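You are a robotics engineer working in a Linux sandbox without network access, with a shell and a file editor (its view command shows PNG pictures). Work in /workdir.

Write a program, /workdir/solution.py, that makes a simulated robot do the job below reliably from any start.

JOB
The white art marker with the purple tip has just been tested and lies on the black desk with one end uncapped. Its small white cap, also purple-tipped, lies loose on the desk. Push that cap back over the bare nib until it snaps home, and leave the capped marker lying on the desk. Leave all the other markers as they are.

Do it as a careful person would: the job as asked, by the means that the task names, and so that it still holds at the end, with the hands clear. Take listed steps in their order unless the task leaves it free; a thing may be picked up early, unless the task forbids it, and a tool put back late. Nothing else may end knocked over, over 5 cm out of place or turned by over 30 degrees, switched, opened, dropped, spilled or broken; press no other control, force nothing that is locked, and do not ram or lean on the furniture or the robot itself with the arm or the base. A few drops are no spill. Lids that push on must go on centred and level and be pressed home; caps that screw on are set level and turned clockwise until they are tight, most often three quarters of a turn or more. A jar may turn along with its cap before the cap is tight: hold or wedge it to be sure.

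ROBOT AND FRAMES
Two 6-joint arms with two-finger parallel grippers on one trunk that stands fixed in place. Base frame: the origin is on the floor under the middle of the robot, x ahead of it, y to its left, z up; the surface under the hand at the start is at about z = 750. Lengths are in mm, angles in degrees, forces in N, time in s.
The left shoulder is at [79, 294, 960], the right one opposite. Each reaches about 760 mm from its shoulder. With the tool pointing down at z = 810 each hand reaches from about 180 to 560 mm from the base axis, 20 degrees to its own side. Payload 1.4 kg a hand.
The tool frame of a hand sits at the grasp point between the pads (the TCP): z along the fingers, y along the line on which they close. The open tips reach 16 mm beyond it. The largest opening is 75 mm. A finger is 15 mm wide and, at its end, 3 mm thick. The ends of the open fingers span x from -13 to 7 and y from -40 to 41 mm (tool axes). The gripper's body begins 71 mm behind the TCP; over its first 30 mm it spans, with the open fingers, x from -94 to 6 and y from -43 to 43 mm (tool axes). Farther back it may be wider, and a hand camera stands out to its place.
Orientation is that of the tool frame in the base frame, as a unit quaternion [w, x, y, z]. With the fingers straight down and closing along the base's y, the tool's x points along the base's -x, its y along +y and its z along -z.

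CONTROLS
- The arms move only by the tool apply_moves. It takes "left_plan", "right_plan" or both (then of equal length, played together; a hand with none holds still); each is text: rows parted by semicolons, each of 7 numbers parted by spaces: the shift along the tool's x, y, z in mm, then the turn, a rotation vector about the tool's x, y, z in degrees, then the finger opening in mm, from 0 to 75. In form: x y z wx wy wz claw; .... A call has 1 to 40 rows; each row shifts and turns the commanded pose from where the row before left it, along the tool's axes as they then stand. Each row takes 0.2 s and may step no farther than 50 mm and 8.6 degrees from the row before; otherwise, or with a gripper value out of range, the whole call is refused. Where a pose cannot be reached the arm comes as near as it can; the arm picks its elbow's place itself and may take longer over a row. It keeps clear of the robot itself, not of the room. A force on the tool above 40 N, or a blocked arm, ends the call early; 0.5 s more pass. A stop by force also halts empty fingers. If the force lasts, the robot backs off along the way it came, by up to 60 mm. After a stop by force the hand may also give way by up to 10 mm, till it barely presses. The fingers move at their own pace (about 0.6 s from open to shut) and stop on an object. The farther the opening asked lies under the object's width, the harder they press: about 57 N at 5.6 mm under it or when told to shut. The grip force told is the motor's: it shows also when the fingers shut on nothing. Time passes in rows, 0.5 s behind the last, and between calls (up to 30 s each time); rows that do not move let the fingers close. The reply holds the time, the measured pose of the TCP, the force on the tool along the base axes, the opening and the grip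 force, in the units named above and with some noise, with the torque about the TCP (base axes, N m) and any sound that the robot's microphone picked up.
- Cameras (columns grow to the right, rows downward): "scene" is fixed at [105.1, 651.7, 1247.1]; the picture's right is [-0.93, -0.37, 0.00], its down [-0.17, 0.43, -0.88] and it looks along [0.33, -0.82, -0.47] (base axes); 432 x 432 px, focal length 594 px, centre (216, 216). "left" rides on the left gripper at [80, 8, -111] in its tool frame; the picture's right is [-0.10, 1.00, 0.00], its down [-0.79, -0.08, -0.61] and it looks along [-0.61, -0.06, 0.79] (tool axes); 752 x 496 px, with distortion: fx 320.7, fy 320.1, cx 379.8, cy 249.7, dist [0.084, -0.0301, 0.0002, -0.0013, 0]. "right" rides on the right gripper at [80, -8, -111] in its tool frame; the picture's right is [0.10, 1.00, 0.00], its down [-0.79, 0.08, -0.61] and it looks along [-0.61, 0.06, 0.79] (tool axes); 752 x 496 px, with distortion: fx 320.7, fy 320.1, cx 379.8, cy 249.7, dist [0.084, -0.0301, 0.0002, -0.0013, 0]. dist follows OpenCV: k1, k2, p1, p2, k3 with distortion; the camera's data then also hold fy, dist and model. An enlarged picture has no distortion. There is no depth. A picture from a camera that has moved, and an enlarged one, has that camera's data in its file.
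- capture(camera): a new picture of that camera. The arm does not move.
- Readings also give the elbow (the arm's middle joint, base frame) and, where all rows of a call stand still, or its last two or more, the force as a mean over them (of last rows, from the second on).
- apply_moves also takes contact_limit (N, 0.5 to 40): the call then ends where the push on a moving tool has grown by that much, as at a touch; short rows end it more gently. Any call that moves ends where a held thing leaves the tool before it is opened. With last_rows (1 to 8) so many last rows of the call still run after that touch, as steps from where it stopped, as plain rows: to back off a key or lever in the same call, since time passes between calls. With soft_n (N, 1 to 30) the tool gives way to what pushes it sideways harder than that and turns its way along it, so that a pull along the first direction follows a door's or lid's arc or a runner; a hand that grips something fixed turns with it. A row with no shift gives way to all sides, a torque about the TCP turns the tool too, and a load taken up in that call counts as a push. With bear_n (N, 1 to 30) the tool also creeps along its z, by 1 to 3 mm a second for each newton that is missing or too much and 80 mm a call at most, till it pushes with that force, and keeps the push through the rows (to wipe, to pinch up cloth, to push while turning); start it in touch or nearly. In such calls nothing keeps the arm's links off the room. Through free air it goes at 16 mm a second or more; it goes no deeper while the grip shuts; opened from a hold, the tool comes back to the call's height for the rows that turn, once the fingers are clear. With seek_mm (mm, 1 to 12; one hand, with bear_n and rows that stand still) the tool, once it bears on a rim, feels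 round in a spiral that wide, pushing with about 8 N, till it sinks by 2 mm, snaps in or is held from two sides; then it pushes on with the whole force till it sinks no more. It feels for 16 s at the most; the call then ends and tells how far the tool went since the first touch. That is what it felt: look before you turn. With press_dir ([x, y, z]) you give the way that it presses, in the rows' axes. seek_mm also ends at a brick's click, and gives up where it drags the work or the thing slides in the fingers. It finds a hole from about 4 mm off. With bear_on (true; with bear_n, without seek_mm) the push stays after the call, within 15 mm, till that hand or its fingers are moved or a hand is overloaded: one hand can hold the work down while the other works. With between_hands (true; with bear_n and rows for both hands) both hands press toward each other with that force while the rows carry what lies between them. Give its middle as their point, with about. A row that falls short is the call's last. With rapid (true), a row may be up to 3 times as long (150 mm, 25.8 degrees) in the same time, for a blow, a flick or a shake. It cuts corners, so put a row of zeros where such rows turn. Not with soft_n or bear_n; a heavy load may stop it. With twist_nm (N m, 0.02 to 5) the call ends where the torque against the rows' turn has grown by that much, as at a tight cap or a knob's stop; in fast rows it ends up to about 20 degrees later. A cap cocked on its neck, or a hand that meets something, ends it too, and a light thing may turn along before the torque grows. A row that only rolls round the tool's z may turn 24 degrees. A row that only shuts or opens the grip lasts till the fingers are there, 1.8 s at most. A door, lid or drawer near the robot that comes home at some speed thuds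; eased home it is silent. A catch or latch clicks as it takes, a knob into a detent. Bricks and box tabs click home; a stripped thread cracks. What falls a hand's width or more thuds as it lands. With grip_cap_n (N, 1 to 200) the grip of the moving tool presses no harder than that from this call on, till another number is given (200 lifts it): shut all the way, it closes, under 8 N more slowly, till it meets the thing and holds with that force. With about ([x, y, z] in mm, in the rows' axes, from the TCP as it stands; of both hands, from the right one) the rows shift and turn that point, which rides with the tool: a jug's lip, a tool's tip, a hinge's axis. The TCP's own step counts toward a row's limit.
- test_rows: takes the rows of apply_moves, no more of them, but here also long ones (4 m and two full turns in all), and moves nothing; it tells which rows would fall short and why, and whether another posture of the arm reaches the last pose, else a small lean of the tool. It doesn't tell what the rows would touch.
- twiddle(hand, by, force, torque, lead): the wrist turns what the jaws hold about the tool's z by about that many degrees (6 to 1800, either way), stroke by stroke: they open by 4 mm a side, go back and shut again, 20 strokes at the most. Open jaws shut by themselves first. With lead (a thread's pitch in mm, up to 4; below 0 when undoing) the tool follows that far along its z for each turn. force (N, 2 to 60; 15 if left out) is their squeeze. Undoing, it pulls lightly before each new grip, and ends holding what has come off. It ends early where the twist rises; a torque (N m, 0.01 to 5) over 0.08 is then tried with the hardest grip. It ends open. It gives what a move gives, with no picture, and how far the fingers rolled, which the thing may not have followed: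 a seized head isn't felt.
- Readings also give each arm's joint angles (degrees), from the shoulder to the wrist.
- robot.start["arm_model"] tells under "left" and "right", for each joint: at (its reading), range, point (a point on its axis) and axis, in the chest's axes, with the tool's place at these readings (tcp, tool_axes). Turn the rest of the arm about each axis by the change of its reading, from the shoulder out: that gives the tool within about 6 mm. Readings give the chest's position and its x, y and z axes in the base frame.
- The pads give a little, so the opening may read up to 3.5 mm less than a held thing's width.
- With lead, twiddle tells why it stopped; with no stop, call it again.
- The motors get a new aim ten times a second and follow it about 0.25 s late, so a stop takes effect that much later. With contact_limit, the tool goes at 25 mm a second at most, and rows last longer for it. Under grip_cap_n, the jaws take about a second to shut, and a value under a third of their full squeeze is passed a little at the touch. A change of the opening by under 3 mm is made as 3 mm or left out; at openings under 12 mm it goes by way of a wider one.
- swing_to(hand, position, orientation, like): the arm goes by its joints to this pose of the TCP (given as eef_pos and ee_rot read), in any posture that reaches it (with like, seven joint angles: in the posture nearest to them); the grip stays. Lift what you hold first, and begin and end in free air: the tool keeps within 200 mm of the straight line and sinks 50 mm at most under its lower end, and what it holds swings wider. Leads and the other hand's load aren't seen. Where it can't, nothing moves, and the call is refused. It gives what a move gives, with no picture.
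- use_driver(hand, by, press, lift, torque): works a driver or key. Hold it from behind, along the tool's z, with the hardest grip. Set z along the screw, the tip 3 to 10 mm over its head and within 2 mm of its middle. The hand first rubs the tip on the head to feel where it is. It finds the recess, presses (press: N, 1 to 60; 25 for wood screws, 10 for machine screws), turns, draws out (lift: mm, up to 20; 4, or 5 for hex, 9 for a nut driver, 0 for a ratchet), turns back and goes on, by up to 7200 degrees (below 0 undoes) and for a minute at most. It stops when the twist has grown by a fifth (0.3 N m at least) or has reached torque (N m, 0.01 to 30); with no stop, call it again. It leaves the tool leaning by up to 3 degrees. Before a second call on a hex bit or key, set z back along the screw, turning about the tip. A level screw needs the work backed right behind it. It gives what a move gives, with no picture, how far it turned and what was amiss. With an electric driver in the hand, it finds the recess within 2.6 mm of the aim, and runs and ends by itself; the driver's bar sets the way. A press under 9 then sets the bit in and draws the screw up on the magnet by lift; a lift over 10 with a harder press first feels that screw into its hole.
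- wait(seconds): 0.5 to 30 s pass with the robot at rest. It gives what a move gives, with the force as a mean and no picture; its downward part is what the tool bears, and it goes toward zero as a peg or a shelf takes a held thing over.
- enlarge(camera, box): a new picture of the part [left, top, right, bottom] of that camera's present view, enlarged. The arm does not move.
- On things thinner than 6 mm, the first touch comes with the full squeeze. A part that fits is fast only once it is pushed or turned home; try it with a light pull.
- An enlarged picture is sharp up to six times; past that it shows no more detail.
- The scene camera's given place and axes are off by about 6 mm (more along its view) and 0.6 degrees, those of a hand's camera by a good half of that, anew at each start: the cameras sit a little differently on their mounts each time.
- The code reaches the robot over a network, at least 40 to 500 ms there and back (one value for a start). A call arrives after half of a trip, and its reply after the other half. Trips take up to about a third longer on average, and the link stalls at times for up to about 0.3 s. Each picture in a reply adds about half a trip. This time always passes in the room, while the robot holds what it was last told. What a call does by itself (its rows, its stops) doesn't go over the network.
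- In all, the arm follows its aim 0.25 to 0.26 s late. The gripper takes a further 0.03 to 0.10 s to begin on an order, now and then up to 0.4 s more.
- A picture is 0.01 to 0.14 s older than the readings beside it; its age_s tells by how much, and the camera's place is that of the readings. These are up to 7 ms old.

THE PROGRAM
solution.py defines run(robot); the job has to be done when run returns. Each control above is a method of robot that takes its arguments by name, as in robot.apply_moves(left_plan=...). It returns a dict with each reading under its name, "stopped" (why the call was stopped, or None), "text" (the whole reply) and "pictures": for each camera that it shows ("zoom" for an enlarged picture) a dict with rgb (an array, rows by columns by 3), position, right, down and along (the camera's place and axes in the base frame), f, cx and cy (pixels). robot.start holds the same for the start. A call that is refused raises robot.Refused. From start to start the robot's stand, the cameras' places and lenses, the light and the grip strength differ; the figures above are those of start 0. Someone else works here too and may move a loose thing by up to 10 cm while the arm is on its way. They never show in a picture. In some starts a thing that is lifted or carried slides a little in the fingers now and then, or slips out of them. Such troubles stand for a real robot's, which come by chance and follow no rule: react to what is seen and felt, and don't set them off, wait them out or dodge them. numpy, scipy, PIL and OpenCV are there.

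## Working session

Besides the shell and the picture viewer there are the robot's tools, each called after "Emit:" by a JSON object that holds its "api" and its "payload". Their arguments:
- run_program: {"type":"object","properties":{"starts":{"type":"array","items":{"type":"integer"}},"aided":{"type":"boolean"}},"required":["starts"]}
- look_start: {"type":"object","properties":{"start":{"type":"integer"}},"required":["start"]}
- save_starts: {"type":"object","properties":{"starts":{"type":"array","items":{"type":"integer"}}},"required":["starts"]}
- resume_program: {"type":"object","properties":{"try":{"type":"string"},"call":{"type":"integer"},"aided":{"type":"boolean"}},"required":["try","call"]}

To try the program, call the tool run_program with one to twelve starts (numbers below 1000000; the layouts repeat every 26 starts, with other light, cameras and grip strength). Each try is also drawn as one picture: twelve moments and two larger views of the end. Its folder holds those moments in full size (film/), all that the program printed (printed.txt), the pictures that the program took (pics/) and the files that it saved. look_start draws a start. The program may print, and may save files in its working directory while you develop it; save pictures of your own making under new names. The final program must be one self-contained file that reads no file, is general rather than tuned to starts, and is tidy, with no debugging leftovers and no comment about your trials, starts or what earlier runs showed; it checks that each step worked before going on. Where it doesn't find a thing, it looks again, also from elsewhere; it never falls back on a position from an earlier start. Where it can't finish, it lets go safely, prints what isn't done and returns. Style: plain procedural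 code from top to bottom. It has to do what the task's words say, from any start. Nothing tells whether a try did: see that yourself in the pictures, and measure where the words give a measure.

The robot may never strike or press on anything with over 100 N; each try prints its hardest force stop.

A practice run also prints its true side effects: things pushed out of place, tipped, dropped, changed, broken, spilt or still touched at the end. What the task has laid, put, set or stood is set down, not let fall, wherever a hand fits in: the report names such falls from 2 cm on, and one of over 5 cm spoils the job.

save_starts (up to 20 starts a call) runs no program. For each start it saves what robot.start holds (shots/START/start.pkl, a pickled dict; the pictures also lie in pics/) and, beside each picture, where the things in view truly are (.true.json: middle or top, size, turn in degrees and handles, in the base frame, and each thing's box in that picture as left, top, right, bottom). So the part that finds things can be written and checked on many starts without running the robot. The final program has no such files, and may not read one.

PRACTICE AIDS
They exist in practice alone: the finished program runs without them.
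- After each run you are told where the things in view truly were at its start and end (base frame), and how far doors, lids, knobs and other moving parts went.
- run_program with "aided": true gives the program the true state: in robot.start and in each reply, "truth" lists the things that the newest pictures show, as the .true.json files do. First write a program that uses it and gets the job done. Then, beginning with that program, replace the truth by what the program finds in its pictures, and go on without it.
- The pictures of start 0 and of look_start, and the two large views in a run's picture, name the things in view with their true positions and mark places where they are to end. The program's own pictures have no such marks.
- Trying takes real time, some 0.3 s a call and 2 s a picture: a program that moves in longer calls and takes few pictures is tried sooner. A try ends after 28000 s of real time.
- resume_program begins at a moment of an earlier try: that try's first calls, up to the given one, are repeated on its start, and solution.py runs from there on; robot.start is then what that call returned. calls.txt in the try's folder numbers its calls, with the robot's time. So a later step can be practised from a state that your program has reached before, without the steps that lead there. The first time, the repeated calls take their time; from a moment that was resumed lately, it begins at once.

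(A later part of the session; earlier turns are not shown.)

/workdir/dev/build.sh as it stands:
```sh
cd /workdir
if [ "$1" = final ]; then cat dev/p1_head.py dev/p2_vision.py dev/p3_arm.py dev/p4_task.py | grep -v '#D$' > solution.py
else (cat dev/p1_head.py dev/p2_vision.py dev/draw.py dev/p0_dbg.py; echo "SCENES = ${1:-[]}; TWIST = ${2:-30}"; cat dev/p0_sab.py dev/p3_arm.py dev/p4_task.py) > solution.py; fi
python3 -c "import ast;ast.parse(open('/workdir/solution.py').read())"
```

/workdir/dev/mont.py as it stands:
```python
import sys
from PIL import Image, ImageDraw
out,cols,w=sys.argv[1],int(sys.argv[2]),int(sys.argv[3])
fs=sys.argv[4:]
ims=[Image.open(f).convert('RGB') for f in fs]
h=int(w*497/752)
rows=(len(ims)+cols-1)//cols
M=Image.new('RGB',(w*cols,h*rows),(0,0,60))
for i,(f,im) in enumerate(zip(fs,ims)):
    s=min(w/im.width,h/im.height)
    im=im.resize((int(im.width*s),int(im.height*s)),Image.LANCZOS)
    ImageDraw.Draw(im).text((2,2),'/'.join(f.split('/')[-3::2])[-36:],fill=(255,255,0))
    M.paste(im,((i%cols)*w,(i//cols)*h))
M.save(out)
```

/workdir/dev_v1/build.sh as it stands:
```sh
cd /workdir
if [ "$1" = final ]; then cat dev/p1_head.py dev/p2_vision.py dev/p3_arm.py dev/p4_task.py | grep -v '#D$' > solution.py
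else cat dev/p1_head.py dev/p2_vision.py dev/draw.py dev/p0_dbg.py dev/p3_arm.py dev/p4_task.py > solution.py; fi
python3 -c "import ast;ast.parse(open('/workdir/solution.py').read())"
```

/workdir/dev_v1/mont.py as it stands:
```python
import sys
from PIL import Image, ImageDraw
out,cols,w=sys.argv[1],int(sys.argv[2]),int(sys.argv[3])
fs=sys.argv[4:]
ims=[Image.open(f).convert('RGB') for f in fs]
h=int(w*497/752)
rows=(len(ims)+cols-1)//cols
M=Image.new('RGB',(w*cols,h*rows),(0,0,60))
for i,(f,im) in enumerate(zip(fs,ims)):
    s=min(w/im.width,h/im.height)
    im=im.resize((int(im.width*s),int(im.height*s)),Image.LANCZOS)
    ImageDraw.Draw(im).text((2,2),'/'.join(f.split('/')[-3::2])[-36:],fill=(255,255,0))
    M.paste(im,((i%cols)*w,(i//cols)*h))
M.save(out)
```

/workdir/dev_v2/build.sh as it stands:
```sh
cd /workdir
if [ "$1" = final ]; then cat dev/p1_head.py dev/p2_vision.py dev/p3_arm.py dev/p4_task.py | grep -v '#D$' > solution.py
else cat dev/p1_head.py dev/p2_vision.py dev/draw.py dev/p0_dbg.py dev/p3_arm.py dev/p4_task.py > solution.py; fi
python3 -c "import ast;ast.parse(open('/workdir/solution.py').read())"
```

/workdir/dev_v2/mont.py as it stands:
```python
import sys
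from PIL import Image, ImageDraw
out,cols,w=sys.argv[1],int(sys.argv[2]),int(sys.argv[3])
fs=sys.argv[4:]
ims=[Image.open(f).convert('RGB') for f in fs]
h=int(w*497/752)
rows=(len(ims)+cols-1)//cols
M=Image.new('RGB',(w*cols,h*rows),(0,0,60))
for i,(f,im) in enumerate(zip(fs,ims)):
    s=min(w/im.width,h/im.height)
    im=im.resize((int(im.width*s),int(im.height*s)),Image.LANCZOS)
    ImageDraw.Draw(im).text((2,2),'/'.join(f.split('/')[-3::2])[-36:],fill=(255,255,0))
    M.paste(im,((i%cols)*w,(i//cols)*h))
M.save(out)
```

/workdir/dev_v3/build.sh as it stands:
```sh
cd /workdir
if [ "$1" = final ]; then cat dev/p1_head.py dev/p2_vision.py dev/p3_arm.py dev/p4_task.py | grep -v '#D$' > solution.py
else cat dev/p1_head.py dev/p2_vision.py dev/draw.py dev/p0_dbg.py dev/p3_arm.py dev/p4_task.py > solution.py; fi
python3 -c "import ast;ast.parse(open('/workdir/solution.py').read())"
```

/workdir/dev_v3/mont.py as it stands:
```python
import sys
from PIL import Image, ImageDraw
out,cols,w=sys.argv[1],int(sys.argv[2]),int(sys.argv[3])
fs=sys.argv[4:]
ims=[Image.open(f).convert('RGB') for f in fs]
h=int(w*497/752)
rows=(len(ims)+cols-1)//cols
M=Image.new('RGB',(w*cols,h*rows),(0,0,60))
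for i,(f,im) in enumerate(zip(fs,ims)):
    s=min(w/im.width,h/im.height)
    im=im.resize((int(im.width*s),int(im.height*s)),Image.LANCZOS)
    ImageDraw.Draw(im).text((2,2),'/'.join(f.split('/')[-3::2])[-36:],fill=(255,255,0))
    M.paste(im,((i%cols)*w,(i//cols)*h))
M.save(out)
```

Emit:
{"api": "run_program", "payload": {"starts": [26,27,28,29,30,31], "aided": true}}

```text
start 26: the program ran to its end; ended at 390 s after 244 calls; force stops 0; side effects: art purple was pushed out of place; picture: runs/012_start26/film.png
truly, at the start (base frame, mm): purple-tipped art marker middle [350.0, 130.0, 757.0], turned -90.0 degrees; fine end cap middle [330.0, 10.0, 765.0], turned -90.0 degrees; chisel end cap middle [290.0, 130.0, 757.0], turned 90.0 degrees; spare paper sheet middle [525.0, -151.0, 750.0], its own corners [[423.0, 0.0, 750.0], [418.0, -297.0, 750.0], [628.0, -301.0, 750.0], [633.0, -4.0, 750.0]], 100% lying open; paper sheet middle [528.0, -148.0, 750.0], its own corners [[423.0, 0.0, 750.0], [423.0, -297.0, 752.0], [633.0, -296.0, 752.0], [633.0, 1.0, 750.0]], 100% lying open; chisel end cap middle [651.0, -102.0, 757.0], turned 92.0 degrees; chisel end cap middle [651.0, -118.0, 757.0], turned 92.0 degrees; chisel end cap middle [651.0, -86.0, 757.0], turned 93.0 degrees; chisel end cap middle [650.0, -70.0, 757.0], turned 94.0 degrees; chisel end cap middle [651.0, -150.0, 757.0], turned 92.0 degrees; chisel end cap middle [650.0, -54.0, 757.0], turned 94.0 degrees; chisel end cap middle [654.0, -134.0, 757.0], turned 92.0 degrees; chisel end cap middle [650.0, -38.0, 757.0], turned 94.0 degrees; chisel end cap middle [653.0, -166.0, 757.0], turned 92.0 degrees; chisel end cap middle [652.0, -182.0, 757.0], turned 91.0 degrees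; chisel end cap middle [651.0, -198.0, 757.0], turned 91.0 degrees
truly, at the end (base frame, mm): purple-tipped art marker middle [359.0, 198.0, 757.0], turned 164.0 degrees; chisel end cap middle [376.0, 255.0, 757.0], turned -16.0 degrees; front pen pot middle [530.0, -428.0, 807.0], turned -55.0 degrees; fine end cap middle [461.0, 102.0, 765.0], turned 84.0 degrees; spare paper sheet middle [525.0, -151.0, 750.0], its own corners [[423.0, 0.0, 750.0], [418.0, -297.0, 750.0], [628.0, -301.0, 750.0], [633.0, -4.0, 750.0]], 100% lying open; paper sheet middle [528.0, -148.0, 750.0], its own corners [[423.0, 0.0, 750.0], [423.0, -297.0, 752.0], [633.0, -296.0, 752.0], [633.0, 1.0, 750.0]], 100% lying open; back pen pot middle [627.0, -408.0, 807.0], turned -70.0 degrees; chisel end cap middle [650.0, -246.0, 757.0], turned 91.0 degrees; chisel end cap middle [650.0, -230.0, 757.0], turned 91.0 degrees; small whiteboard middle [545.0, 562.0, 754.0], turned -87.0 degrees; chisel end cap middle [650.0, -214.0, 757.0], turned 91.0 degrees; chisel end cap middle [651.0, -198.0, 757.0], turned 91.0 degrees; chisel end cap middle [652.0, -182.0, 757.0], turned 91.0 degrees; chisel end cap middle [653.0, -166.0, 757.0], turned 92.0 degrees; chisel end cap middle [651.0, -150.0, 757.0], turned 92.0 degrees; red-capped Inkwold pocket-clip whiteboard marker middle [699.0, -279.0, 758.0], turned -89.0 degrees
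t=13 TEST SCENE ('drop', 'cap', (2, 3, 3, 4, 6))
t=106 TEST DROP cap [383.2 118.5 869.2]
t=109 Trying again: the cap has left the fingers.
t=140 Trying again: the cap was not found.
t=163 Trying again: the cap was not found.
t=186 Trying again: the cap was not found.
t=210 Trying again: the cap was not found.
t=233 Trying again: the cap was not found.
t=256 Trying again: the cap was not found.
t=279 Trying again: the cap was not found.
t=302 Trying again: the cap was not found.
t=325 Trying again: the cap was not found.
t=348 Trying again: the cap was not found.
t=371 Trying again: the cap was not found.
Not done: the cap is not on the marker.

start 27: the program ran to its end; ended at 590 s after 411 calls; force stops 0; side effects: art purple was pushed out of place; picture: runs/012_start27/film.png
truly, at the start (base frame, mm): purple-tipped art marker middle [400.0, 80.0, 757.0], turned -90.0 degrees; fine end cap middle [380.0, -40.0, 765.0], turned -90.0 degrees; chisel end cap middle [340.0, 80.0, 757.0], turned 90.0 degrees; spare paper sheet middle [575.0, -200.0, 750.0], its own corners [[473.0, -50.0, 750.0], [468.0, -347.0, 750.0], [678.0, -351.0, 750.0], [683.0, -54.0, 750.0]], 100% lying open; paper sheet middle [578.0, -198.0, 750.0], its own corners [[473.0, -50.0, 750.0], [474.0, -347.0, 752.0], [683.0, -346.0, 752.0], [683.0, -49.0, 750.0]], 100% lying open; chisel end cap middle [700.0, -88.0, 757.0], turned 94.0 degrees; chisel end cap middle [700.0, -104.0, 757.0], turned 94.0 degrees; chisel end cap middle [700.0, -120.0, 757.0], turned 94.0 degrees; chisel end cap middle [699.0, -56.0, 757.0], turned 94.0 degrees; chisel end cap middle [701.0, -136.0, 757.0], turned 93.0 degrees; chisel end cap middle [701.0, -152.0, 757.0], turned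 92.0 degrees; chisel end cap middle [701.0, -168.0, 757.0], turned 92.0 degrees; small whiteboard middle [595.0, 512.0, 754.0], turned -87.0 degrees; chisel end cap middle [704.0, -184.0, 757.0], turned 92.0 degrees; chisel end cap middle [701.0, -200.0, 757.0], turned 92.0 degrees; chisel end cap middle [703.0, -216.0, 757.0], turned 92.0 degrees
truly, at the end (base frame, mm): purple-tipped art marker middle [359.0, 194.0, 757.0], turned 162.0 degrees; chisel end cap middle [378.0, 251.0, 757.0], turned -18.0 degrees; spare paper sheet middle [575.0, -200.0, 750.0], its own corners [[473.0, -50.0, 750.0], [468.0, -347.0, 750.0], [678.0, -351.0, 750.0], [683.0, -54.0, 750.0]], 100% lying open; paper sheet middle [578.0, -198.0, 750.0], its own corners [[473.0, -50.0, 750.0], [474.0, -347.0, 752.0], [683.0, -346.0, 752.0], [683.0, -49.0, 750.0]], 100% lying open; front pen pot middle [580.0, -478.0, 807.0], turned -55.0 degrees; small whiteboard middle [595.0, 512.0, 754.0], turned -87.0 degrees; fine end cap middle [568.0, 48.0, 758.0], turned 77.0 degrees; back pen pot middle [678.0, -457.0, 807.0], turned -70.0 degrees; navy-capped Dolmiska whiteboard marker middle [678.0, -473.0, 816.0], turned -90.0 degrees; chisel end cap middle [700.0, -296.0, 757.0], turned 91.0 degrees; chisel end cap middle [700.0, -280.0, 757.0], turned 91.0 degrees; chisel end cap middle [700.0, -264.0, 757.0], turned 91.0 degrees; chisel end cap middle [701.0, -248.0, 757.0], turned 91.0 degrees; chisel end cap middle [702.0, -232.0, 757.0], turned 91.0 degrees; chisel end cap middle [703.0, -216.0, 757.0], turned 92.0 degrees; chisel end cap middle [701.0, -200.0, 757.0], turned 92.0 degrees
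t=14 TEST SCENE ('drop', 'cap', (2, 3, 3, 4, 6))
t=107 TEST DROP cap [378.2  76.6 871.7]
t=112 Trying again: the cap has left the fingers.
t=149 Trying again: the cap could not be taken in a useful grip.
t=194 Trying again: the cap could not be taken in a useful grip.
t=237 Trying again: the cap could not be taken in a useful grip.
t=280 Trying again: the cap could not be taken in a useful grip.
t=324 Trying again: the cap could not be taken in a useful grip.
t=368 Trying again: the cap could not be taken in a useful grip.
t=411 Trying again: the cap could not be taken in a useful grip.
t=455 Trying again: the cap could not be taken in a useful grip.
t=498 Trying again: the cap could not be taken in a useful grip.
t=543 Trying again: the cap could not be taken in a useful grip.
t=586 Trying again: the cap could not be taken in a useful grip.
Not done: the cap is not on the marker.

start 28: the program ran to its end; ended at 241 s after 149 calls; force stops 0; side effects: none; picture: runs/012_start28/film.png
truly, at the start (base frame, mm): purple-tipped art marker middle [350.0, 80.0, 757.0], turned -90.0 degrees; fine end cap middle [330.0, -40.0, 765.0], turned -90.0 degrees; chisel end cap middle [290.0, 80.0, 757.0], turned 90.0 degrees; spare paper sheet middle [525.0, -200.0, 750.0], its own corners [[423.0, -50.0, 750.0], [418.0, -347.0, 750.0], [628.0, -351.0, 750.0], [633.0, -54.0, 750.0]], 100% lying open; paper sheet middle [528.0, -198.0, 750.0], its own corners [[423.0, -50.0, 750.0], [424.0, -347.0, 752.0], [633.0, -346.0, 752.0], [633.0, -49.0, 750.0]], 100% lying open; chisel end cap middle [650.0, -88.0, 757.0], turned 94.0 degrees; chisel end cap middle [650.0, -104.0, 757.0], turned 94.0 degrees; chisel end cap middle [650.0, -120.0, 757.0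], turned 94.0 degrees; chisel end cap middle [651.0, -136.0, 757.0], turned 93.0 degrees; chisel end cap middle [649.0, -56.0, 757.0], turned 94.0 degrees; chisel end cap middle [651.0, -152.0, 757.0], turned 92.0 degrees; chisel end cap middle [651.0, -168.0, 757.0], turned 92.0 degrees; chisel end cap middle [654.0, -184.0, 757.0], turned 92.0 degrees; chisel end cap middle [651.0, -200.0, 757.0], turned 92.0 degrees; chisel end cap middle [653.0, -216.0, 757.0], turned 92.0 degrees; chisel end cap middle [652.0, -232.0, 757.0], turned 91.0 degrees
truly, at the end (base frame, mm): purple-tipped art marker middle [347.0, 80.0, 757.0], turned -90.0 degrees; spare paper sheet middle [525.0, -200.0, 750.0], its own corners [[423.0, -50.0, 750.0], [418.0, -347.0, 750.0], [628.0, -351.0, 750.0], [633.0, -54.0, 750.0]], 100% lying open; paper sheet middle [528.0, -198.0, 750.0], its own corners [[423.0, -50.0, 750.0], [424.0, -347.0, 752.0], [633.0, -346.0, 752.0], [633.0, -49.0, 750.0]], 100% lying open; front pen pot middle [530.0, -478.0, 807.0], turned -55.0 degrees; fine end cap middle [408.0, 80.0, 757.0], turned 90.0 degrees; chisel end cap middle [287.0, 79.0, 757.0], turned 90.0 degrees; small whiteboard middle [545.0, 512.0, 754.0], turned -87.0 degrees; back pen pot middle [628.0, -457.0, 807.0], turned -70.0 degrees; navy-capped Dolmiska whiteboard marker middle [628.0, -473.0, 816.0], turned -90.0 degrees; chisel end cap middle [650.0, -296.0, 757.0], turned 91.0 degrees; chisel end cap middle [650.0, -280.0, 757.0], turned 91.0 degrees; chisel end cap middle [650.0, -264.0, 757.0], turned 91.0 degrees; chisel end cap middle [651.0, -248.0, 757.0], turned 91.0 degrees; chisel end cap middle [652.0, -232.0, 757.0], turned 91.0 degrees; chisel end cap middle [653.0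, -216.0, 757.0], turned 92.0 degrees; marker cap middle [653.0, -481.0, 868.0], turned -90.0 degrees
t=14 TEST SCENE ('drop', 'cap', (2, 3, 3, 4, 6))
t=108 TEST DROP cap [388.5  35.4 883.1]
t=111 Trying again: the cap has left the fingers.
The cap is home and the marker lies on the desk.

start 29: the program ran to its end; ended at 960 s after 585 calls; force stops 0; side effects: art purple was pushed out of place; picture: runs/012_start29/film.png
truly, at the start (base frame, mm): purple-tipped art marker middle [350.0, 130.0, 757.0], turned -90.0 degrees; fine end cap middle [330.0, 10.0, 765.0], turned -90.0 degrees; chisel end cap middle [290.0, 130.0, 757.0], turned 90.0 degrees; spare paper sheet middle [525.0, -151.0, 750.0], its own corners [[423.0, 0.0, 750.0], [418.0, -297.0, 750.0], [628.0, -301.0, 750.0], [633.0, -4.0, 750.0]], 100% lying open; paper sheet middle [528.0, -148.0, 750.0], its own corners [[423.0, 0.0, 750.0], [423.0, -297.0, 752.0], [633.0, -296.0, 752.0], [633.0, 1.0, 750.0]], 100% lying open; chisel end cap middle [650.0, -38.0, 757.0], turned 94.0 degrees; chisel end cap middle [650.0, -54.0, 757.0], turned 94.0 degrees; chisel end cap middle [649.0, -6.0, 757.0], turned 94.0 degrees; chisel end cap middle [650.0, -70.0, 757.0], turned 94.0 degrees; chisel end cap middle [651.0, -86.0, 757.0], turned 93.0 degrees; chisel end cap middle [651.0, -102.0, 757.0], turned 92.0 degrees; chisel end cap middle [651.0, -118.0, 757.0], turned 92.0 degrees; chisel end cap middle [654.0, -134.0, 757.0], turned 92.0 degrees; chisel end cap middle [651.0, -150.0, 757.0], turned 92.0 degrees; chisel end cap middle [653.0, -166.0, 757.0], turned 92.0 degrees; chisel end cap middle [652.0, -182.0, 757.0], turned 91.0 degrees
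truly, at the end (base frame, mm): purple-tipped art marker middle [360.0, 200.0, 757.0], turned 165.0 degrees; chisel end cap middle [376.0, 258.0, 757.0], turned -15.0 degrees; front pen pot middle [530.0, -428.0, 807.0], turned -55.0 degrees; spare paper sheet middle [525.0, -151.0, 750.0], its own corners [[423.0, 0.0, 750.0], [418.0, -297.0, 750.0], [628.0, -301.0, 750.0], [633.0, -4.0, 750.0]], 100% lying open; paper sheet middle [528.0, -148.0, 750.0], its own corners [[423.0, 0.0, 750.0], [423.0, -297.0, 752.0], [633.0, -296.0, 752.0], [633.0, 1.0, 750.0]], 100% lying open; navy-capped Dolmiska whiteboard marker middle [628.0, -423.0, 816.0], turned -90.0 degrees; back pen pot middle [627.0, -408.0, 807.0], turned -70.0 degrees; marker cap middle [653.0, -431.0, 868.0], turned -90.0 degrees; chisel end cap middle [650.0, -246.0, 757.0], turned 91.0 degrees; chisel end cap middle [650.0, -230.0, 757.0], turned 91.0 degrees; chisel end cap middle [650.0, -214.0, 757.0], turned 91.0 degrees; small whiteboard middle [545.0, 562.0, 754.0], turned -87.0 degrees; chisel end cap middle [651.0, -198.0, 757.0], turned 91.0 degrees; fine end cap middle [514.0, 25.0, 757.0], turned 89.0 degrees; chisel end cap middle [652.0, -182.0, 757.0], turned 91.0 degrees; red-capped Inkwold pocket-clip whiteboard marker middle [699.0, -279.0, 758.0], turned -89.0 degrees
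t=14 TEST SCENE ('drop', 'cap', (2, 3, 3, 4, 6))
t=107 TEST DROP cap [388.3  35.  888.5]
t=111 Trying again: the cap has left the fingers.
t=185 Trying again: the cap was not found.
t=263 Trying again: the cap could not be taken in a useful grip.
t=341 Trying again: the cap could not be taken in a useful grip.
t=416 Trying again: the cap was not found.
t=490 Trying again: the cap was not found.
t=565 Trying again: the cap was not found.
t=649 Trying again: the cap was not found.
t=716 Trying again: the cap could not be taken in a useful grip.
t=794 Trying again: the cap could not be taken in a useful grip.
t=880 Trying again: the cap was not found.
t=956 Trying again: the cap was not found.
Not done: the cap is not on the marker.

start 30: the program ran to its end; ended at 528 s after 417 calls; force stops 0; side effects: art purple was pushed out of place; picture: runs/012_start30/film.png
truly, at the start (base frame, mm): purple-tipped art marker middle [400.0, 80.0, 757.0], turned -90.0 degrees; fine end cap middle [380.0, -40.0, 765.0], turned -90.0 degrees; chisel end cap middle [340.0, 80.0, 757.0], turned 90.0 degrees; spare paper sheet middle [575.0, -201.0, 750.0], its own corners [[473.0, -50.0, 750.0], [468.0, -347.0, 750.0], [678.0, -351.0, 750.0], [683.0, -54.0, 750.0]], 100% lying open; paper sheet middle [578.0, -198.0, 750.0], its own corners [[473.0, -50.0, 750.0], [473.0, -347.0, 752.0], [683.0, -346.0, 752.0], [683.0, -49.0, 750.0]], 100% lying open; chisel end cap middle [700.0, -88.0, 757.0], turned 94.0 degrees; chisel end cap middle [700.0, -104.0, 757.0], turned 94.0 degrees; chisel end cap middle [699.0, -56.0, 757.0], turned 94.0 degrees; chisel end cap middle [700.0, -120.0, 757.0], turned 94.0 degrees; chisel end cap middle [701.0,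 -136.0, 757.0], turned 93.0 degrees; chisel end cap middle [701.0, -152.0, 757.0], turned 92.0 degrees; chisel end cap middle [701.0, -168.0, 757.0], turned 92.0 degrees; chisel end cap middle [704.0, -184.0, 757.0], turned 92.0 degrees; chisel end cap middle [701.0, -200.0, 757.0], turned 92.0 degrees
truly, at the end (base frame, mm): purple-tipped art marker middle [358.0, 192.0, 757.0], turned 160.0 degrees; chisel end cap middle [378.0, 249.0, 757.0], turned -20.0 degrees; spare paper sheet middle [575.0, -201.0, 750.0], its own corners [[473.0, -50.0, 750.0], [468.0, -347.0, 750.0], [678.0, -351.0, 750.0], [683.0, -54.0, 750.0]], 100% lying open; paper sheet middle [578.0, -198.0, 750.0], its own corners [[473.0, -50.0, 750.0], [473.0, -347.0, 752.0], [683.0, -346.0, 752.0], [683.0, -49.0, 750.0]], 100% lying open; fine end cap middle [340.0, -50.0, 758.0], turned 38.0 degrees; front pen pot middle [580.0, -478.0, 807.0], turned -55.0 degrees; small whiteboard middle [595.0, 512.0, 754.0], turned -87.0 degrees; back pen pot middle [677.0, -458.0, 807.0], turned -70.0 degrees; navy-capped Dolmiska whiteboard marker middle [678.0, -473.0, 816.0], turned -90.0 degrees; chisel end cap middle [700.0, -296.0, 757.0], turned 91.0 degrees; chisel end cap middle [700.0, -280.0, 757.0], turned 91.0 degrees; chisel end cap middle [700.0, -264.0, 757.0], turned 91.0 degrees; chisel end cap middle [701.0, -248.0, 757.0], turned 91.0 degrees; marker cap middle [703.0, -481.0, 868.0], turned -90.0 degrees; red-capped Inkwold pocket-clip whiteboard marker middle [749.0, -329.0, 758.0], turned -89.0 degrees; blue-capped Inkwold pocket-clip whiteboard marker middle [754.0, -311.0, 758.0], turned -89.0 degrees
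t=14 TEST SCENE ('drop', 'cap', (2, 3, 3, 4, 6))
t=100 TEST DROP cap [387.8  35.2 885.6]
t=104 Trying again: the cap has left the fingers.
t=161 Trying again: the cap was not found.
t=334 Trying again: the right camera does not show the cap and the nib clearly.
t=353 Trying again: the right camera does not show the cap and the nib clearly.
t=369 Trying again: the right camera does not show the cap and the nib clearly.
t=388 Trying again: the right camera does not show the cap and the nib clearly.
t=406 Trying again: the right camera does not show the cap and the nib clearly.
t=424 Trying again: the right camera does not show the cap and the nib clearly.
t=443 Trying again: the right camera does not show the cap and the nib clearly.
t=460 Trying again: the right camera does not show the cap and the nib clearly.
t=475 Trying again: the right camera does not show the cap and the nib clearly.
t=494 Trying again: the right camera does not show the cap and the nib clearly.
Not done: the cap is not on the marker.

start 31: the program ran to its end; ended at 240 s after 141 calls; force stops 0; side effects: none; picture: runs/012_start31/film.png
truly, at the start (base frame, mm): purple-tipped art marker middle [350.0, 80.0, 757.0], turned -90.0 degrees; chisel end cap middle [290.0, 80.0, 757.0], turned 90.0 degrees; fine end cap middle [330.0, -40.0, 765.0], turned -90.0 degrees; spare paper sheet middle [525.0, -201.0, 750.0], its own corners [[423.0, -50.0, 750.0], [418.0, -347.0, 750.0], [628.0, -351.0, 750.0], [633.0, -54.0, 750.0]], 100% lying open; paper sheet middle [528.0, -198.0, 750.0], its own corners [[423.0, -50.0, 750.0], [423.0, -347.0, 752.0], [633.0, -346.0, 752.0], [633.0, -49.0, 750.0]], 100% lying open; chisel end cap middle [649.0, -56.0, 757.0],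 turned 94.0 degrees; chisel end cap middle [650.0, -104.0, 757.0], turned 94.0 degrees; chisel end cap middle [650.0, -120.0, 757.0], turned 94.0 degrees; chisel end cap middle [650.0, -88.0, 757.0], turned 94.0 degrees; chisel end cap middle [651.0, -136.0, 757.0], turned 93.0 degrees; chisel end cap middle [651.0, -152.0, 757.0], turned 92.0 degrees; chisel end cap middle [651.0, -168.0, 757.0], turned 92.0 degrees; black-capped Inkwold whiteboard marker middle [696.0, -17.0, 758.0], turned -86.0 degrees; chisel end cap middle [654.0, -184.0, 757.0], turned 92.0 degrees; chisel end cap middle [651.0, -200.0, 757.0], turned 92.0 degrees; chisel end cap middle [652.0, -216.0, 757.0], turned 92.0 degrees
truly, at the end (base frame, mm): purple-tipped art marker middle [354.0, 76.0, 757.0], turned -90.0 degrees; spare paper sheet middle [525.0, -201.0, 750.0], its own corners [[423.0, -50.0, 750.0], [418.0, -347.0, 750.0], [628.0, -351.0, 750.0], [633.0, -54.0, 750.0]], 100% lying open; paper sheet middle [528.0, -198.0, 750.0], its own corners [[423.0, -50.0, 750.0], [423.0, -347.0, 752.0], [633.0, -346.0, 752.0], [633.0, -49.0, 750.0]], 100% lying open; front pen pot middle [530.0, -478.0, 807.0], turned -55.0 degrees; chisel end cap middle [294.0, 76.0, 757.0], turned 90.0 degrees; fine end cap middle [415.0, 77.0, 757.0], turned -90.0 degrees; small whiteboard middle [545.0, 512.0, 754.0], turned -87.0 degrees; back pen pot middle [627.0, -458.0, 807.0], turned -70.0 degrees; navy-capped Dolmiska whiteboard marker middle [628.0, -473.0, 816.0], turned -90.0 degrees; chisel end cap middle [650.0, -296.0, 757.0], turned 91.0 degrees; chisel end cap middle [650.0, -280.0, 757.0], turned 91.0 degrees; chisel end cap middle [650.0, -264.0, 757.0], turned 91.0 degrees; chisel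 end cap middle [651.0, -248.0, 757.0], turned 91.0 degrees; chisel end cap middle [652.0, -232.0, 757.0], turned 91.0 degrees; chisel end cap middle [652.0, -216.0, 757.0], turned 92.0 degrees; marker cap middle [653.0, -481.0, 868.0], turned -90.0 degrees
t=14 TEST SCENE ('drop', 'cap', (2, 3, 3, 4, 6))
t=100 TEST DROP cap [328.5 -32.3 813.9]
t=111 Trying again: the cap has left the fingers.
The cap is home and the marker lies on the desk.
```

```bash
cd /workdir; for s in 26 27 29 30; do echo == $s; grep -v "^      J\|^t=" runs/012_start$s/log.txt | grep -A26 "TEST DROP" | grep -v truth | cut -c1-200;  grep "truth" runs/012_start$s/log.txt | tail -1; done
```

```text
== 26
SAY TEST DROP cap [383.2 118.5 869.2]
SETBACK the cap has left the fingers
   pic 25 survey []
   pic 26 survey []
   pic 27 survey []
   pic 28 survey []
   pic 29 survey [('cap', '0.53', [463.4, 119.3, 791.9], [0.5, 0.87, -0.02])]
   pic 30 close [('cap', '0.63', [459.5, 113.4, 803.5], [0.48, 0.86, 0.18])]
   pic 31 survey []
SETBACK the cap was not found
   pic 32 survey []
   pic 33 survey []
   truth [('purple', [359.0, 198.0, 757.0], 164.0, 90), ('fine e', [461.0, 102.0, 765.0], 84.0, 180)]
== 27
SAY TEST DROP cap [378.2  76.6 871.7]
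SETBACK the cap has left the fingers
   pic 23 survey [('cap', '0.87', [547.3, 68.9, 786.0], [1.0, -0.07, -0.04])]
   pic 24 close [('cap', '0.87', [556.4, 72.3, 777.2], [0.99, -0.11, -0.07])]
   grip right cap None
   pic 25 inhand [('marker', '0.79', [335.3, 134.8, 782.6], [-0.32, -0.95, -0.01])]
   down -12 lag -0.9 step 16.5
   down -8 lag -0.1 step 3.2
   down -4 lag -0.3 step 4.2
   down 0 lag 0.8 step 2.9
   down 4 lag 4.6 step 0.2
   truth [('purple', [359.0, 194.0, 757.0], 162.0, 90), ('fine e', [568.0, 48.0, 758.0], 77.0, 90)]
== 29
SAY TEST DROP cap [388.3  35.  888.5]
SETBACK the cap has left the fingers
   pic 21 survey []
   pic 22 survey []
   pic 23 survey [('cap', '0.54', [532.7, 40.5, 732.5], [-0.99, -0.11, -0.0])]
   pic 24 close [('cap', '0.49', [535.9, 41.2, 729.4], [-0.99, -0.13, 0.07])]
   pic 25 survey []
   pic 26 survey []
   pic 27 survey [('cap', '0.73', [490.1, 26.5, 780.0], [-1.0, -0.0, 0.04])]
   pic 28 close [('cap', '0.81', [495.7, 29.5, 771.6], [-1.0, -0.0, 0.04])]
   grip right cap None
   pic 29 inhand [('marker', '0.81', [337.1, 132.6, 783.6], [-0.32, -0.95, 0.0])]
   down -12 lag -1.4 step 17.8
   truth [('purple', [360.0, 200.0, 757.0], 165.0, 90), ('fine e', [514.0, 25.0, 757.0], 89.0, 90)]
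== 30
SAY TEST DROP cap [387.8  35.2 885.6]
SETBACK the cap has left the fingers
   pic 21 survey []
   pic 22 survey []
   pic 23 survey [('cap', '0.95', [212.1, 106.6, 761.4], [-0.93, 0.36, -0.04])]
   pic 24 close [('cap', '1.00', [212.3, 106.2, 761.5], [-0.93, 0.37, -0.07])]
   grip right cap None
   pic 25 inhand [('marker', '0.89', [339.8, 134.5, 777.1], [-0.3, -0.95, -0.01])]
   down -12 lag -1.3 step 14.4
   down -8 lag -2.1 step 4.8
   down -4 lag -0.8 step 2.7
   down 0 lag 2.4 step 0.8
   truth [('purple', [358.0, 192.0, 757.0], 160.0, 90), ('fine e', [340.0, -50.0, 758.0], 38.0, 90)]
```

```bash
cd /workdir; ls runs/012_start30 | grep "ov_.*joint" | head -5; python3 dev/mont.py /tmp/m.png 3 600 runs/012_start26/ov_02[579]*.jpg runs/012_start26/ov_030*.jpg runs/012_start29/ov_02[124]*.jpg $(ls runs/012_start30/ov_*joint.jpg | head -2); grep -v "^      J\|^t=\|truth" runs/012_start30/log.txt | grep -v "down\|grasp miss\|close" | sed -n 22,75p | cut -c1-200
```

```text
ov_079_joint.jpg
ov_080_joint.jpg
ov_081_joint.jpg
ov_082_joint.jpg
ov_083_joint.jpg
   pic 23 survey [('cap', '0.95', [212.1, 106.6, 761.4], [-0.93, 0.36, -0.04])]
   grip right cap None
   pic 25 inhand [('marker', '0.89', [339.8, 134.5, 777.1], [-0.3, -0.95, -0.01])]
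   pic 26 survey [('marker', '0.69', [325.6, 133.3, 766.6], [-0.32, -0.95, 0.0])]
   pic 27 survey []
   pic 28 survey []
   pic 29 survey [('marker', '0.90', [334.9, 130.6, 752.9], [-0.29, -0.96, -0.06])]
   pic 30 survey [('marker', '0.86', [328.6, 141.5, 759.0], [-0.33, -0.94, 0.01])]
   pic 31 survey [('marker', '0.74', [332.4, 132.0, 758.1], [-0.31, -0.95, -0.05])]
SETBACK the cap was not found
   pic 32 survey [('marker', '0.82', [329.1, 137.8, 758.9], [-0.32, -0.95, 0.02])]
   grip left marker (1, 90.0, 47.0, None)
   held left [47.26 -0.    9.08] [ 1.    0.   -0.03] lean 91.5
   held left [46.83  0.26  7.93] [ 1.    0.01 -0.03] lean 91.6 shift 1.3
   pic 37 inhand [('marker', '0.82', [339.4, 130.9, 788.6], [-0.32, -0.95, 0.03])]
   pic 38 survey []
   pic 39 survey []
   pic 40 survey [('cap', '0.94', [212.0, 106.5, 761.6], [-0.93, 0.35, -0.04])]
   grip right cap None
   pic 42 inhand [('marker', '0.84', [337.0, 132.3, 779.0], [-0.31, -0.95, 0.01])]
   pic 43 survey [('marker', '0.83', [323.9, 140.1, 760.5], [-0.31, -0.95, 0.02])]
   pic 44 survey []
   pic 45 survey []
   pic 46 survey [('marker', '0.89', [329.4, 132.5, 753.3], [-0.28, -0.96, -0.06])]
   pic 47 survey [('marker', '0.86', [323.3, 143.9, 759.7], [-0.32, -0.95, 0.01]), ('cap', '0.76', [210.6, 125.1, 771.4], [-0.93, 0.38, 0.0])]
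   grip left cap (1, 60.0, 15.5, None)
   held left [15.82 -0.   19.28] [0.86 0.   0.51] lean 59.6
   held left [15.42 -0.03 21.37] [0.88 0.   0.48] lean 61.3 shift 2.1
   pic 53 inhand [('cap', '0.79', [218.2, 122.8, 794.9], [-0.93, 0.35, 0.02])]
   pic 54 inhand [('cap', '0.84', [326.4, -48.6, 793.3], [-0.88, -0.0, -0.47])]
   pic 55 survey [('marker', '0.86', [320.0, 125.0, 760.7], [-0.28, -0.96, 0.03]), ('cap', '0.72', [320.2, -59.0, 770.1], [-1.0, -0.06, 0.0])]
   grip right cap (1, 90.0, 15.5, None)
   held right [15.92 -0.    8.76] [ 1.    0.   -0.04] lean 92.1
   pic 62 inhand [('cap', '0.50', [322.3, -55.1, 789.7], [-1.0, -0.07, 0.03])]
   pic 63 inhand [('cap', '0.47', [331.0, -42.1, 786.7], [-0.66, 0.75, -0.0])]
   grip right cap (1, 60.0, 15.0, None)
   held right [15.15 -0.   19.62] [0.87 0.   0.5 ] lean 59.9
   held right [12.88  0.05 23.25] [0.77 0.   0.63] lean 50.6 shift 9.3
   pic 70 inhand [('cap', '0.80', [330.9, -38.2, 783.0], [-0.66, 0.74, -0.16])]
   pic 71 survey [('marker', '0.85', [323.9, 140.2, 759.2], [-0.31, -0.95, 0.02])]
   grip left marker (1, 90.0, 47.0, None)
   held left [46.45 -0.    9.66] [ 1.    0.   -0.02] lean 91.3
   pic 76 inhand [('marker', '0.89', [334.0, 134.7, 785.8], [-0.31, -0.95, 0.02])]
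   pic 77 inhand [('marker', '0.84', [400.0, 110.7, 826.2], [0.15, -0.9, 0.4])]
   pic 78 inhand [('cap', '0.83', [393.3, 28.4, 867.6], [-0.17, 0.89, -0.42])]
   pic 79 joint [('cap', '0.86', [389.3, 69.3, 855.1], [-0.16, 0.9, -0.41]), ('marker', '0.63', [397.0, 111.6, 824.0], [0.15, -0.89, 0.43])]
JOINT gap 49.97 lat [-15.11   2.07   9.4 ] tilt [-0.47 -0.49 -0.83] skew [-4.31  2.23 -3.37]
   pic 80 joint [('cap', '0.87', [400.8, 94.2, 833.2], [-0.17, 0.89, -0.42]), ('marker', '0.64', [397.5, 112.6, 824.1], [0.18, -0.89, 0.42])]
JOINT gap 20.81 lat [-0.46  0.09  0.4 ] tilt [-0.08 -0.08 -0.13] skew [-3.83  3.37 -3.57]
   pic 81 joint [('cap', '0.87', [398.2, 101.9, 827.9], [-0.18, 0.89, -0.42]), ('marker', '0.65', [396.9, 112.8, 824.9], [0.18, -0.89, 0.42])]
   pic 82 joint [('marker', '0.90', [402.3, 110.5, 827.4], [0.17, -0.89, 0.42]), ('cap', '1.00', [403.2, 100.3, 833.4], [-0.35, 0.88, -0.33])]
JOINT gap 11.31 lat [-1.71 -0.93 -1.25] tilt [10.17 -0.46 -5.37] skew [-3.33  3.59 -3.16]
   pic 83 joint [('cap', '0.82', [398.3, 109.3, 826.1], [0.0, 0.86, -0.51]), ('marker', '0.62', [394.8, 112.2, 826.7], [-0.01, -0.87, 0.5])]
   pic 84 joint [('marker', '0.90', [402.2, 110.6, 827.3], [0.17, -0.89, 0.41]), ('cap', '1.00', [403.1, 109.0, 831.2], [-0.18, 0.9, -0.4])]
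```

View /tmp/m.png

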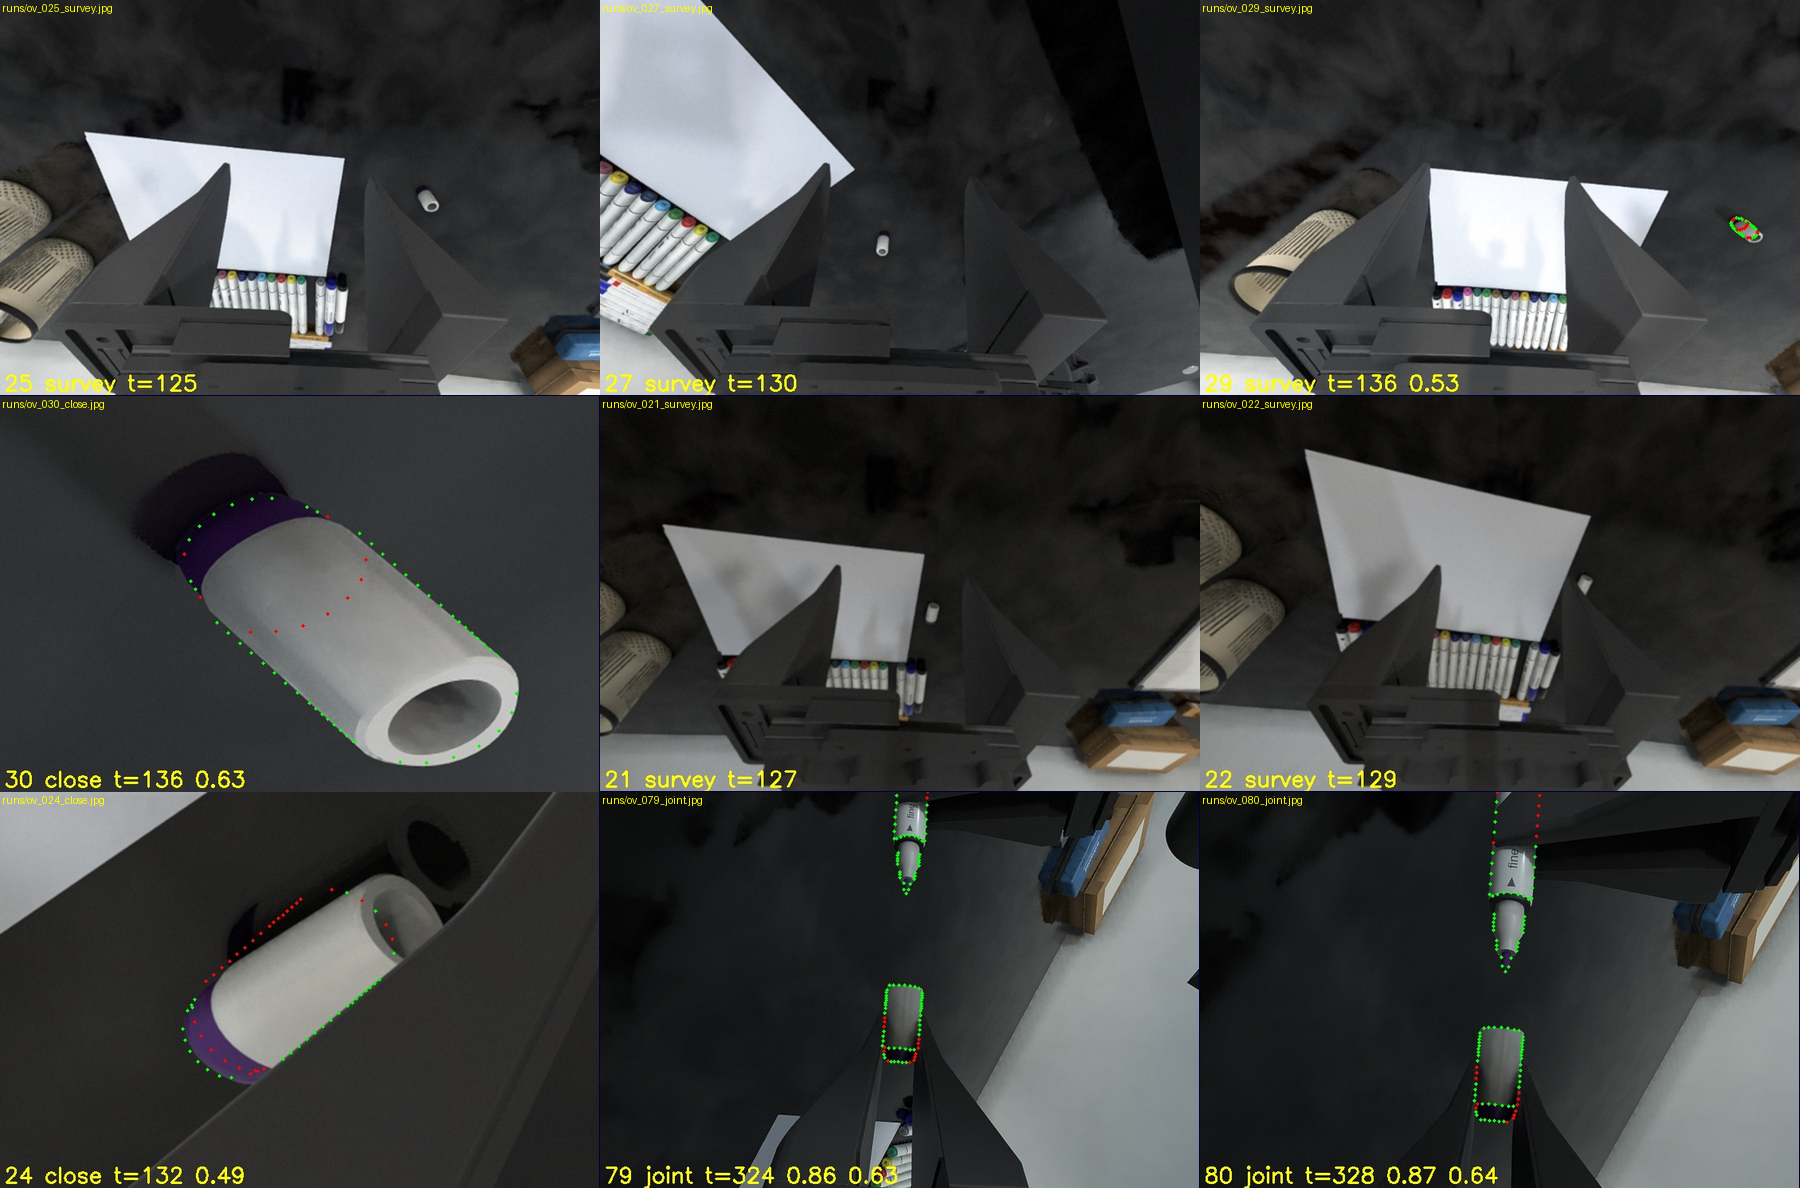

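```bash
cd /workdir; bash dev/build.sh; grep -n "^SCENES" solution.py; grep -v "^      J\|^t=\|truth" runs/012_start30/log.txt | grep -v "down\|grasp miss\|close" | sed -n 76,96p | cut -c1-200
```

```text
367:SCENES = []; TWIST = 30
JOINT gap 2.73 lat [-0.37 -0.04 -0.08] tilt [1.04 0.02 0.06] skew [-2.33  2.48 -2.81]
   pic 85 joint [('cap', '0.73', [399.4, 114.5, 821.5], [0.03, 0.86, -0.51]), ('marker', '0.44', [405.9, 114.2, 822.7], [0.01, -0.85, 0.52])]
SETBACK the right camera does not show the cap and the nib clearly
   pic 86 inhand [('marker', '0.83', [385.2, 173.2, 827.1], [0.16, -0.9, 0.41])]
   pic 87 inhand [('cap', '0.84', [381.4, 94.3, 872.6], [-0.16, 0.9, -0.41])]
   pic 88 joint [('cap', '0.83', [372.5, 133.6, 854.0], [-0.16, 0.9, -0.41]), ('marker', '0.61', [380.6, 177.5, 823.1], [0.15, -0.9, 0.42])]
JOINT gap 51.14 lat [-15.52   1.92   9.51] tilt [0.12 0.12 0.21] skew [-4.08  4.36 -4.23]
   pic 89 joint [('cap', '0.81', [382.5, 158.8, 831.1], [-0.16, 0.9, -0.41]), ('marker', '0.63', [380.4, 178.3, 824.1], [0.17, -0.9, 0.41])]
JOINT gap 20.69 lat [-1.48 -0.93 -1.42] tilt [0.06 0.06 0.11] skew [-4.41  4.96 -3.07]
   pic 90 joint [('cap', '0.78', [381.8, 166.9, 829.0], [-0.16, 0.9, -0.41]), ('marker', '0.48', [391.9, 183.9, 815.9], [0.19, -0.9, 0.4])]
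   pic 91 joint [('marker', '0.88', [385.9, 175.2, 827.2], [0.16, -0.9, 0.41]), ('cap', '1.00', [387.1, 164.6, 834.7], [-0.34, 0.88, -0.33])]
JOINT gap 13.97 lat [-1.78 -0.76 -0.87] tilt [ 9.87 -0.46 -5.71] skew [-3.57  6.76 -3.06]
   pic 92 joint [('cap', '0.72', [382.1, 177.0, 824.8], [0.01, 0.87, -0.5]), ('marker', '0.48', [387.1, 179.5, 821.7], [0.03, -0.87, 0.49])]
   pic 93 joint [('marker', '0.83', [385.9, 175.3, 826.9], [0.16, -0.9, 0.41]), ('cap', '1.00', [387.0, 175.5, 830.0], [-0.17, 0.9, -0.4])]
JOINT gap 1.33 lat [-0.05 -0.52 -0.91] tilt [ 0.71 -0.52 -0.95] skew [-2.57  5.3  -2.35]
   pic 94 joint [('cap', '0.63', [382.4, 182.7, 824.2], [0.03, 0.86, -0.51]), ('marker', '0.43', [386.6, 179.2, 823.5], [-0.0, -0.86, 0.51])]
SETBACK the right camera does not show the cap and the nib clearly
   pic 95 inhand [('marker', '0.82', [391.6, 141.5, 826.1], [0.16, -0.9, 0.4])]
   pic 96 inhand [('cap', '0.85', [386.4, 59.2, 873.7], [-0.16, 0.9, -0.41])]
   pic 97 joint [('cap', '0.84', [378.1, 98.8, 854.0], [-0.16, 0.9, -0.41]), ('marker', '0.62', [385.8, 143.2, 823.8], [0.14, -0.89, 0.43])]
JOINT gap 51.53 lat [-14.97   1.49   8.01] tilt [-0.42 -0.43 -0.74] skew [-3.49  3.78 -2.39]
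```

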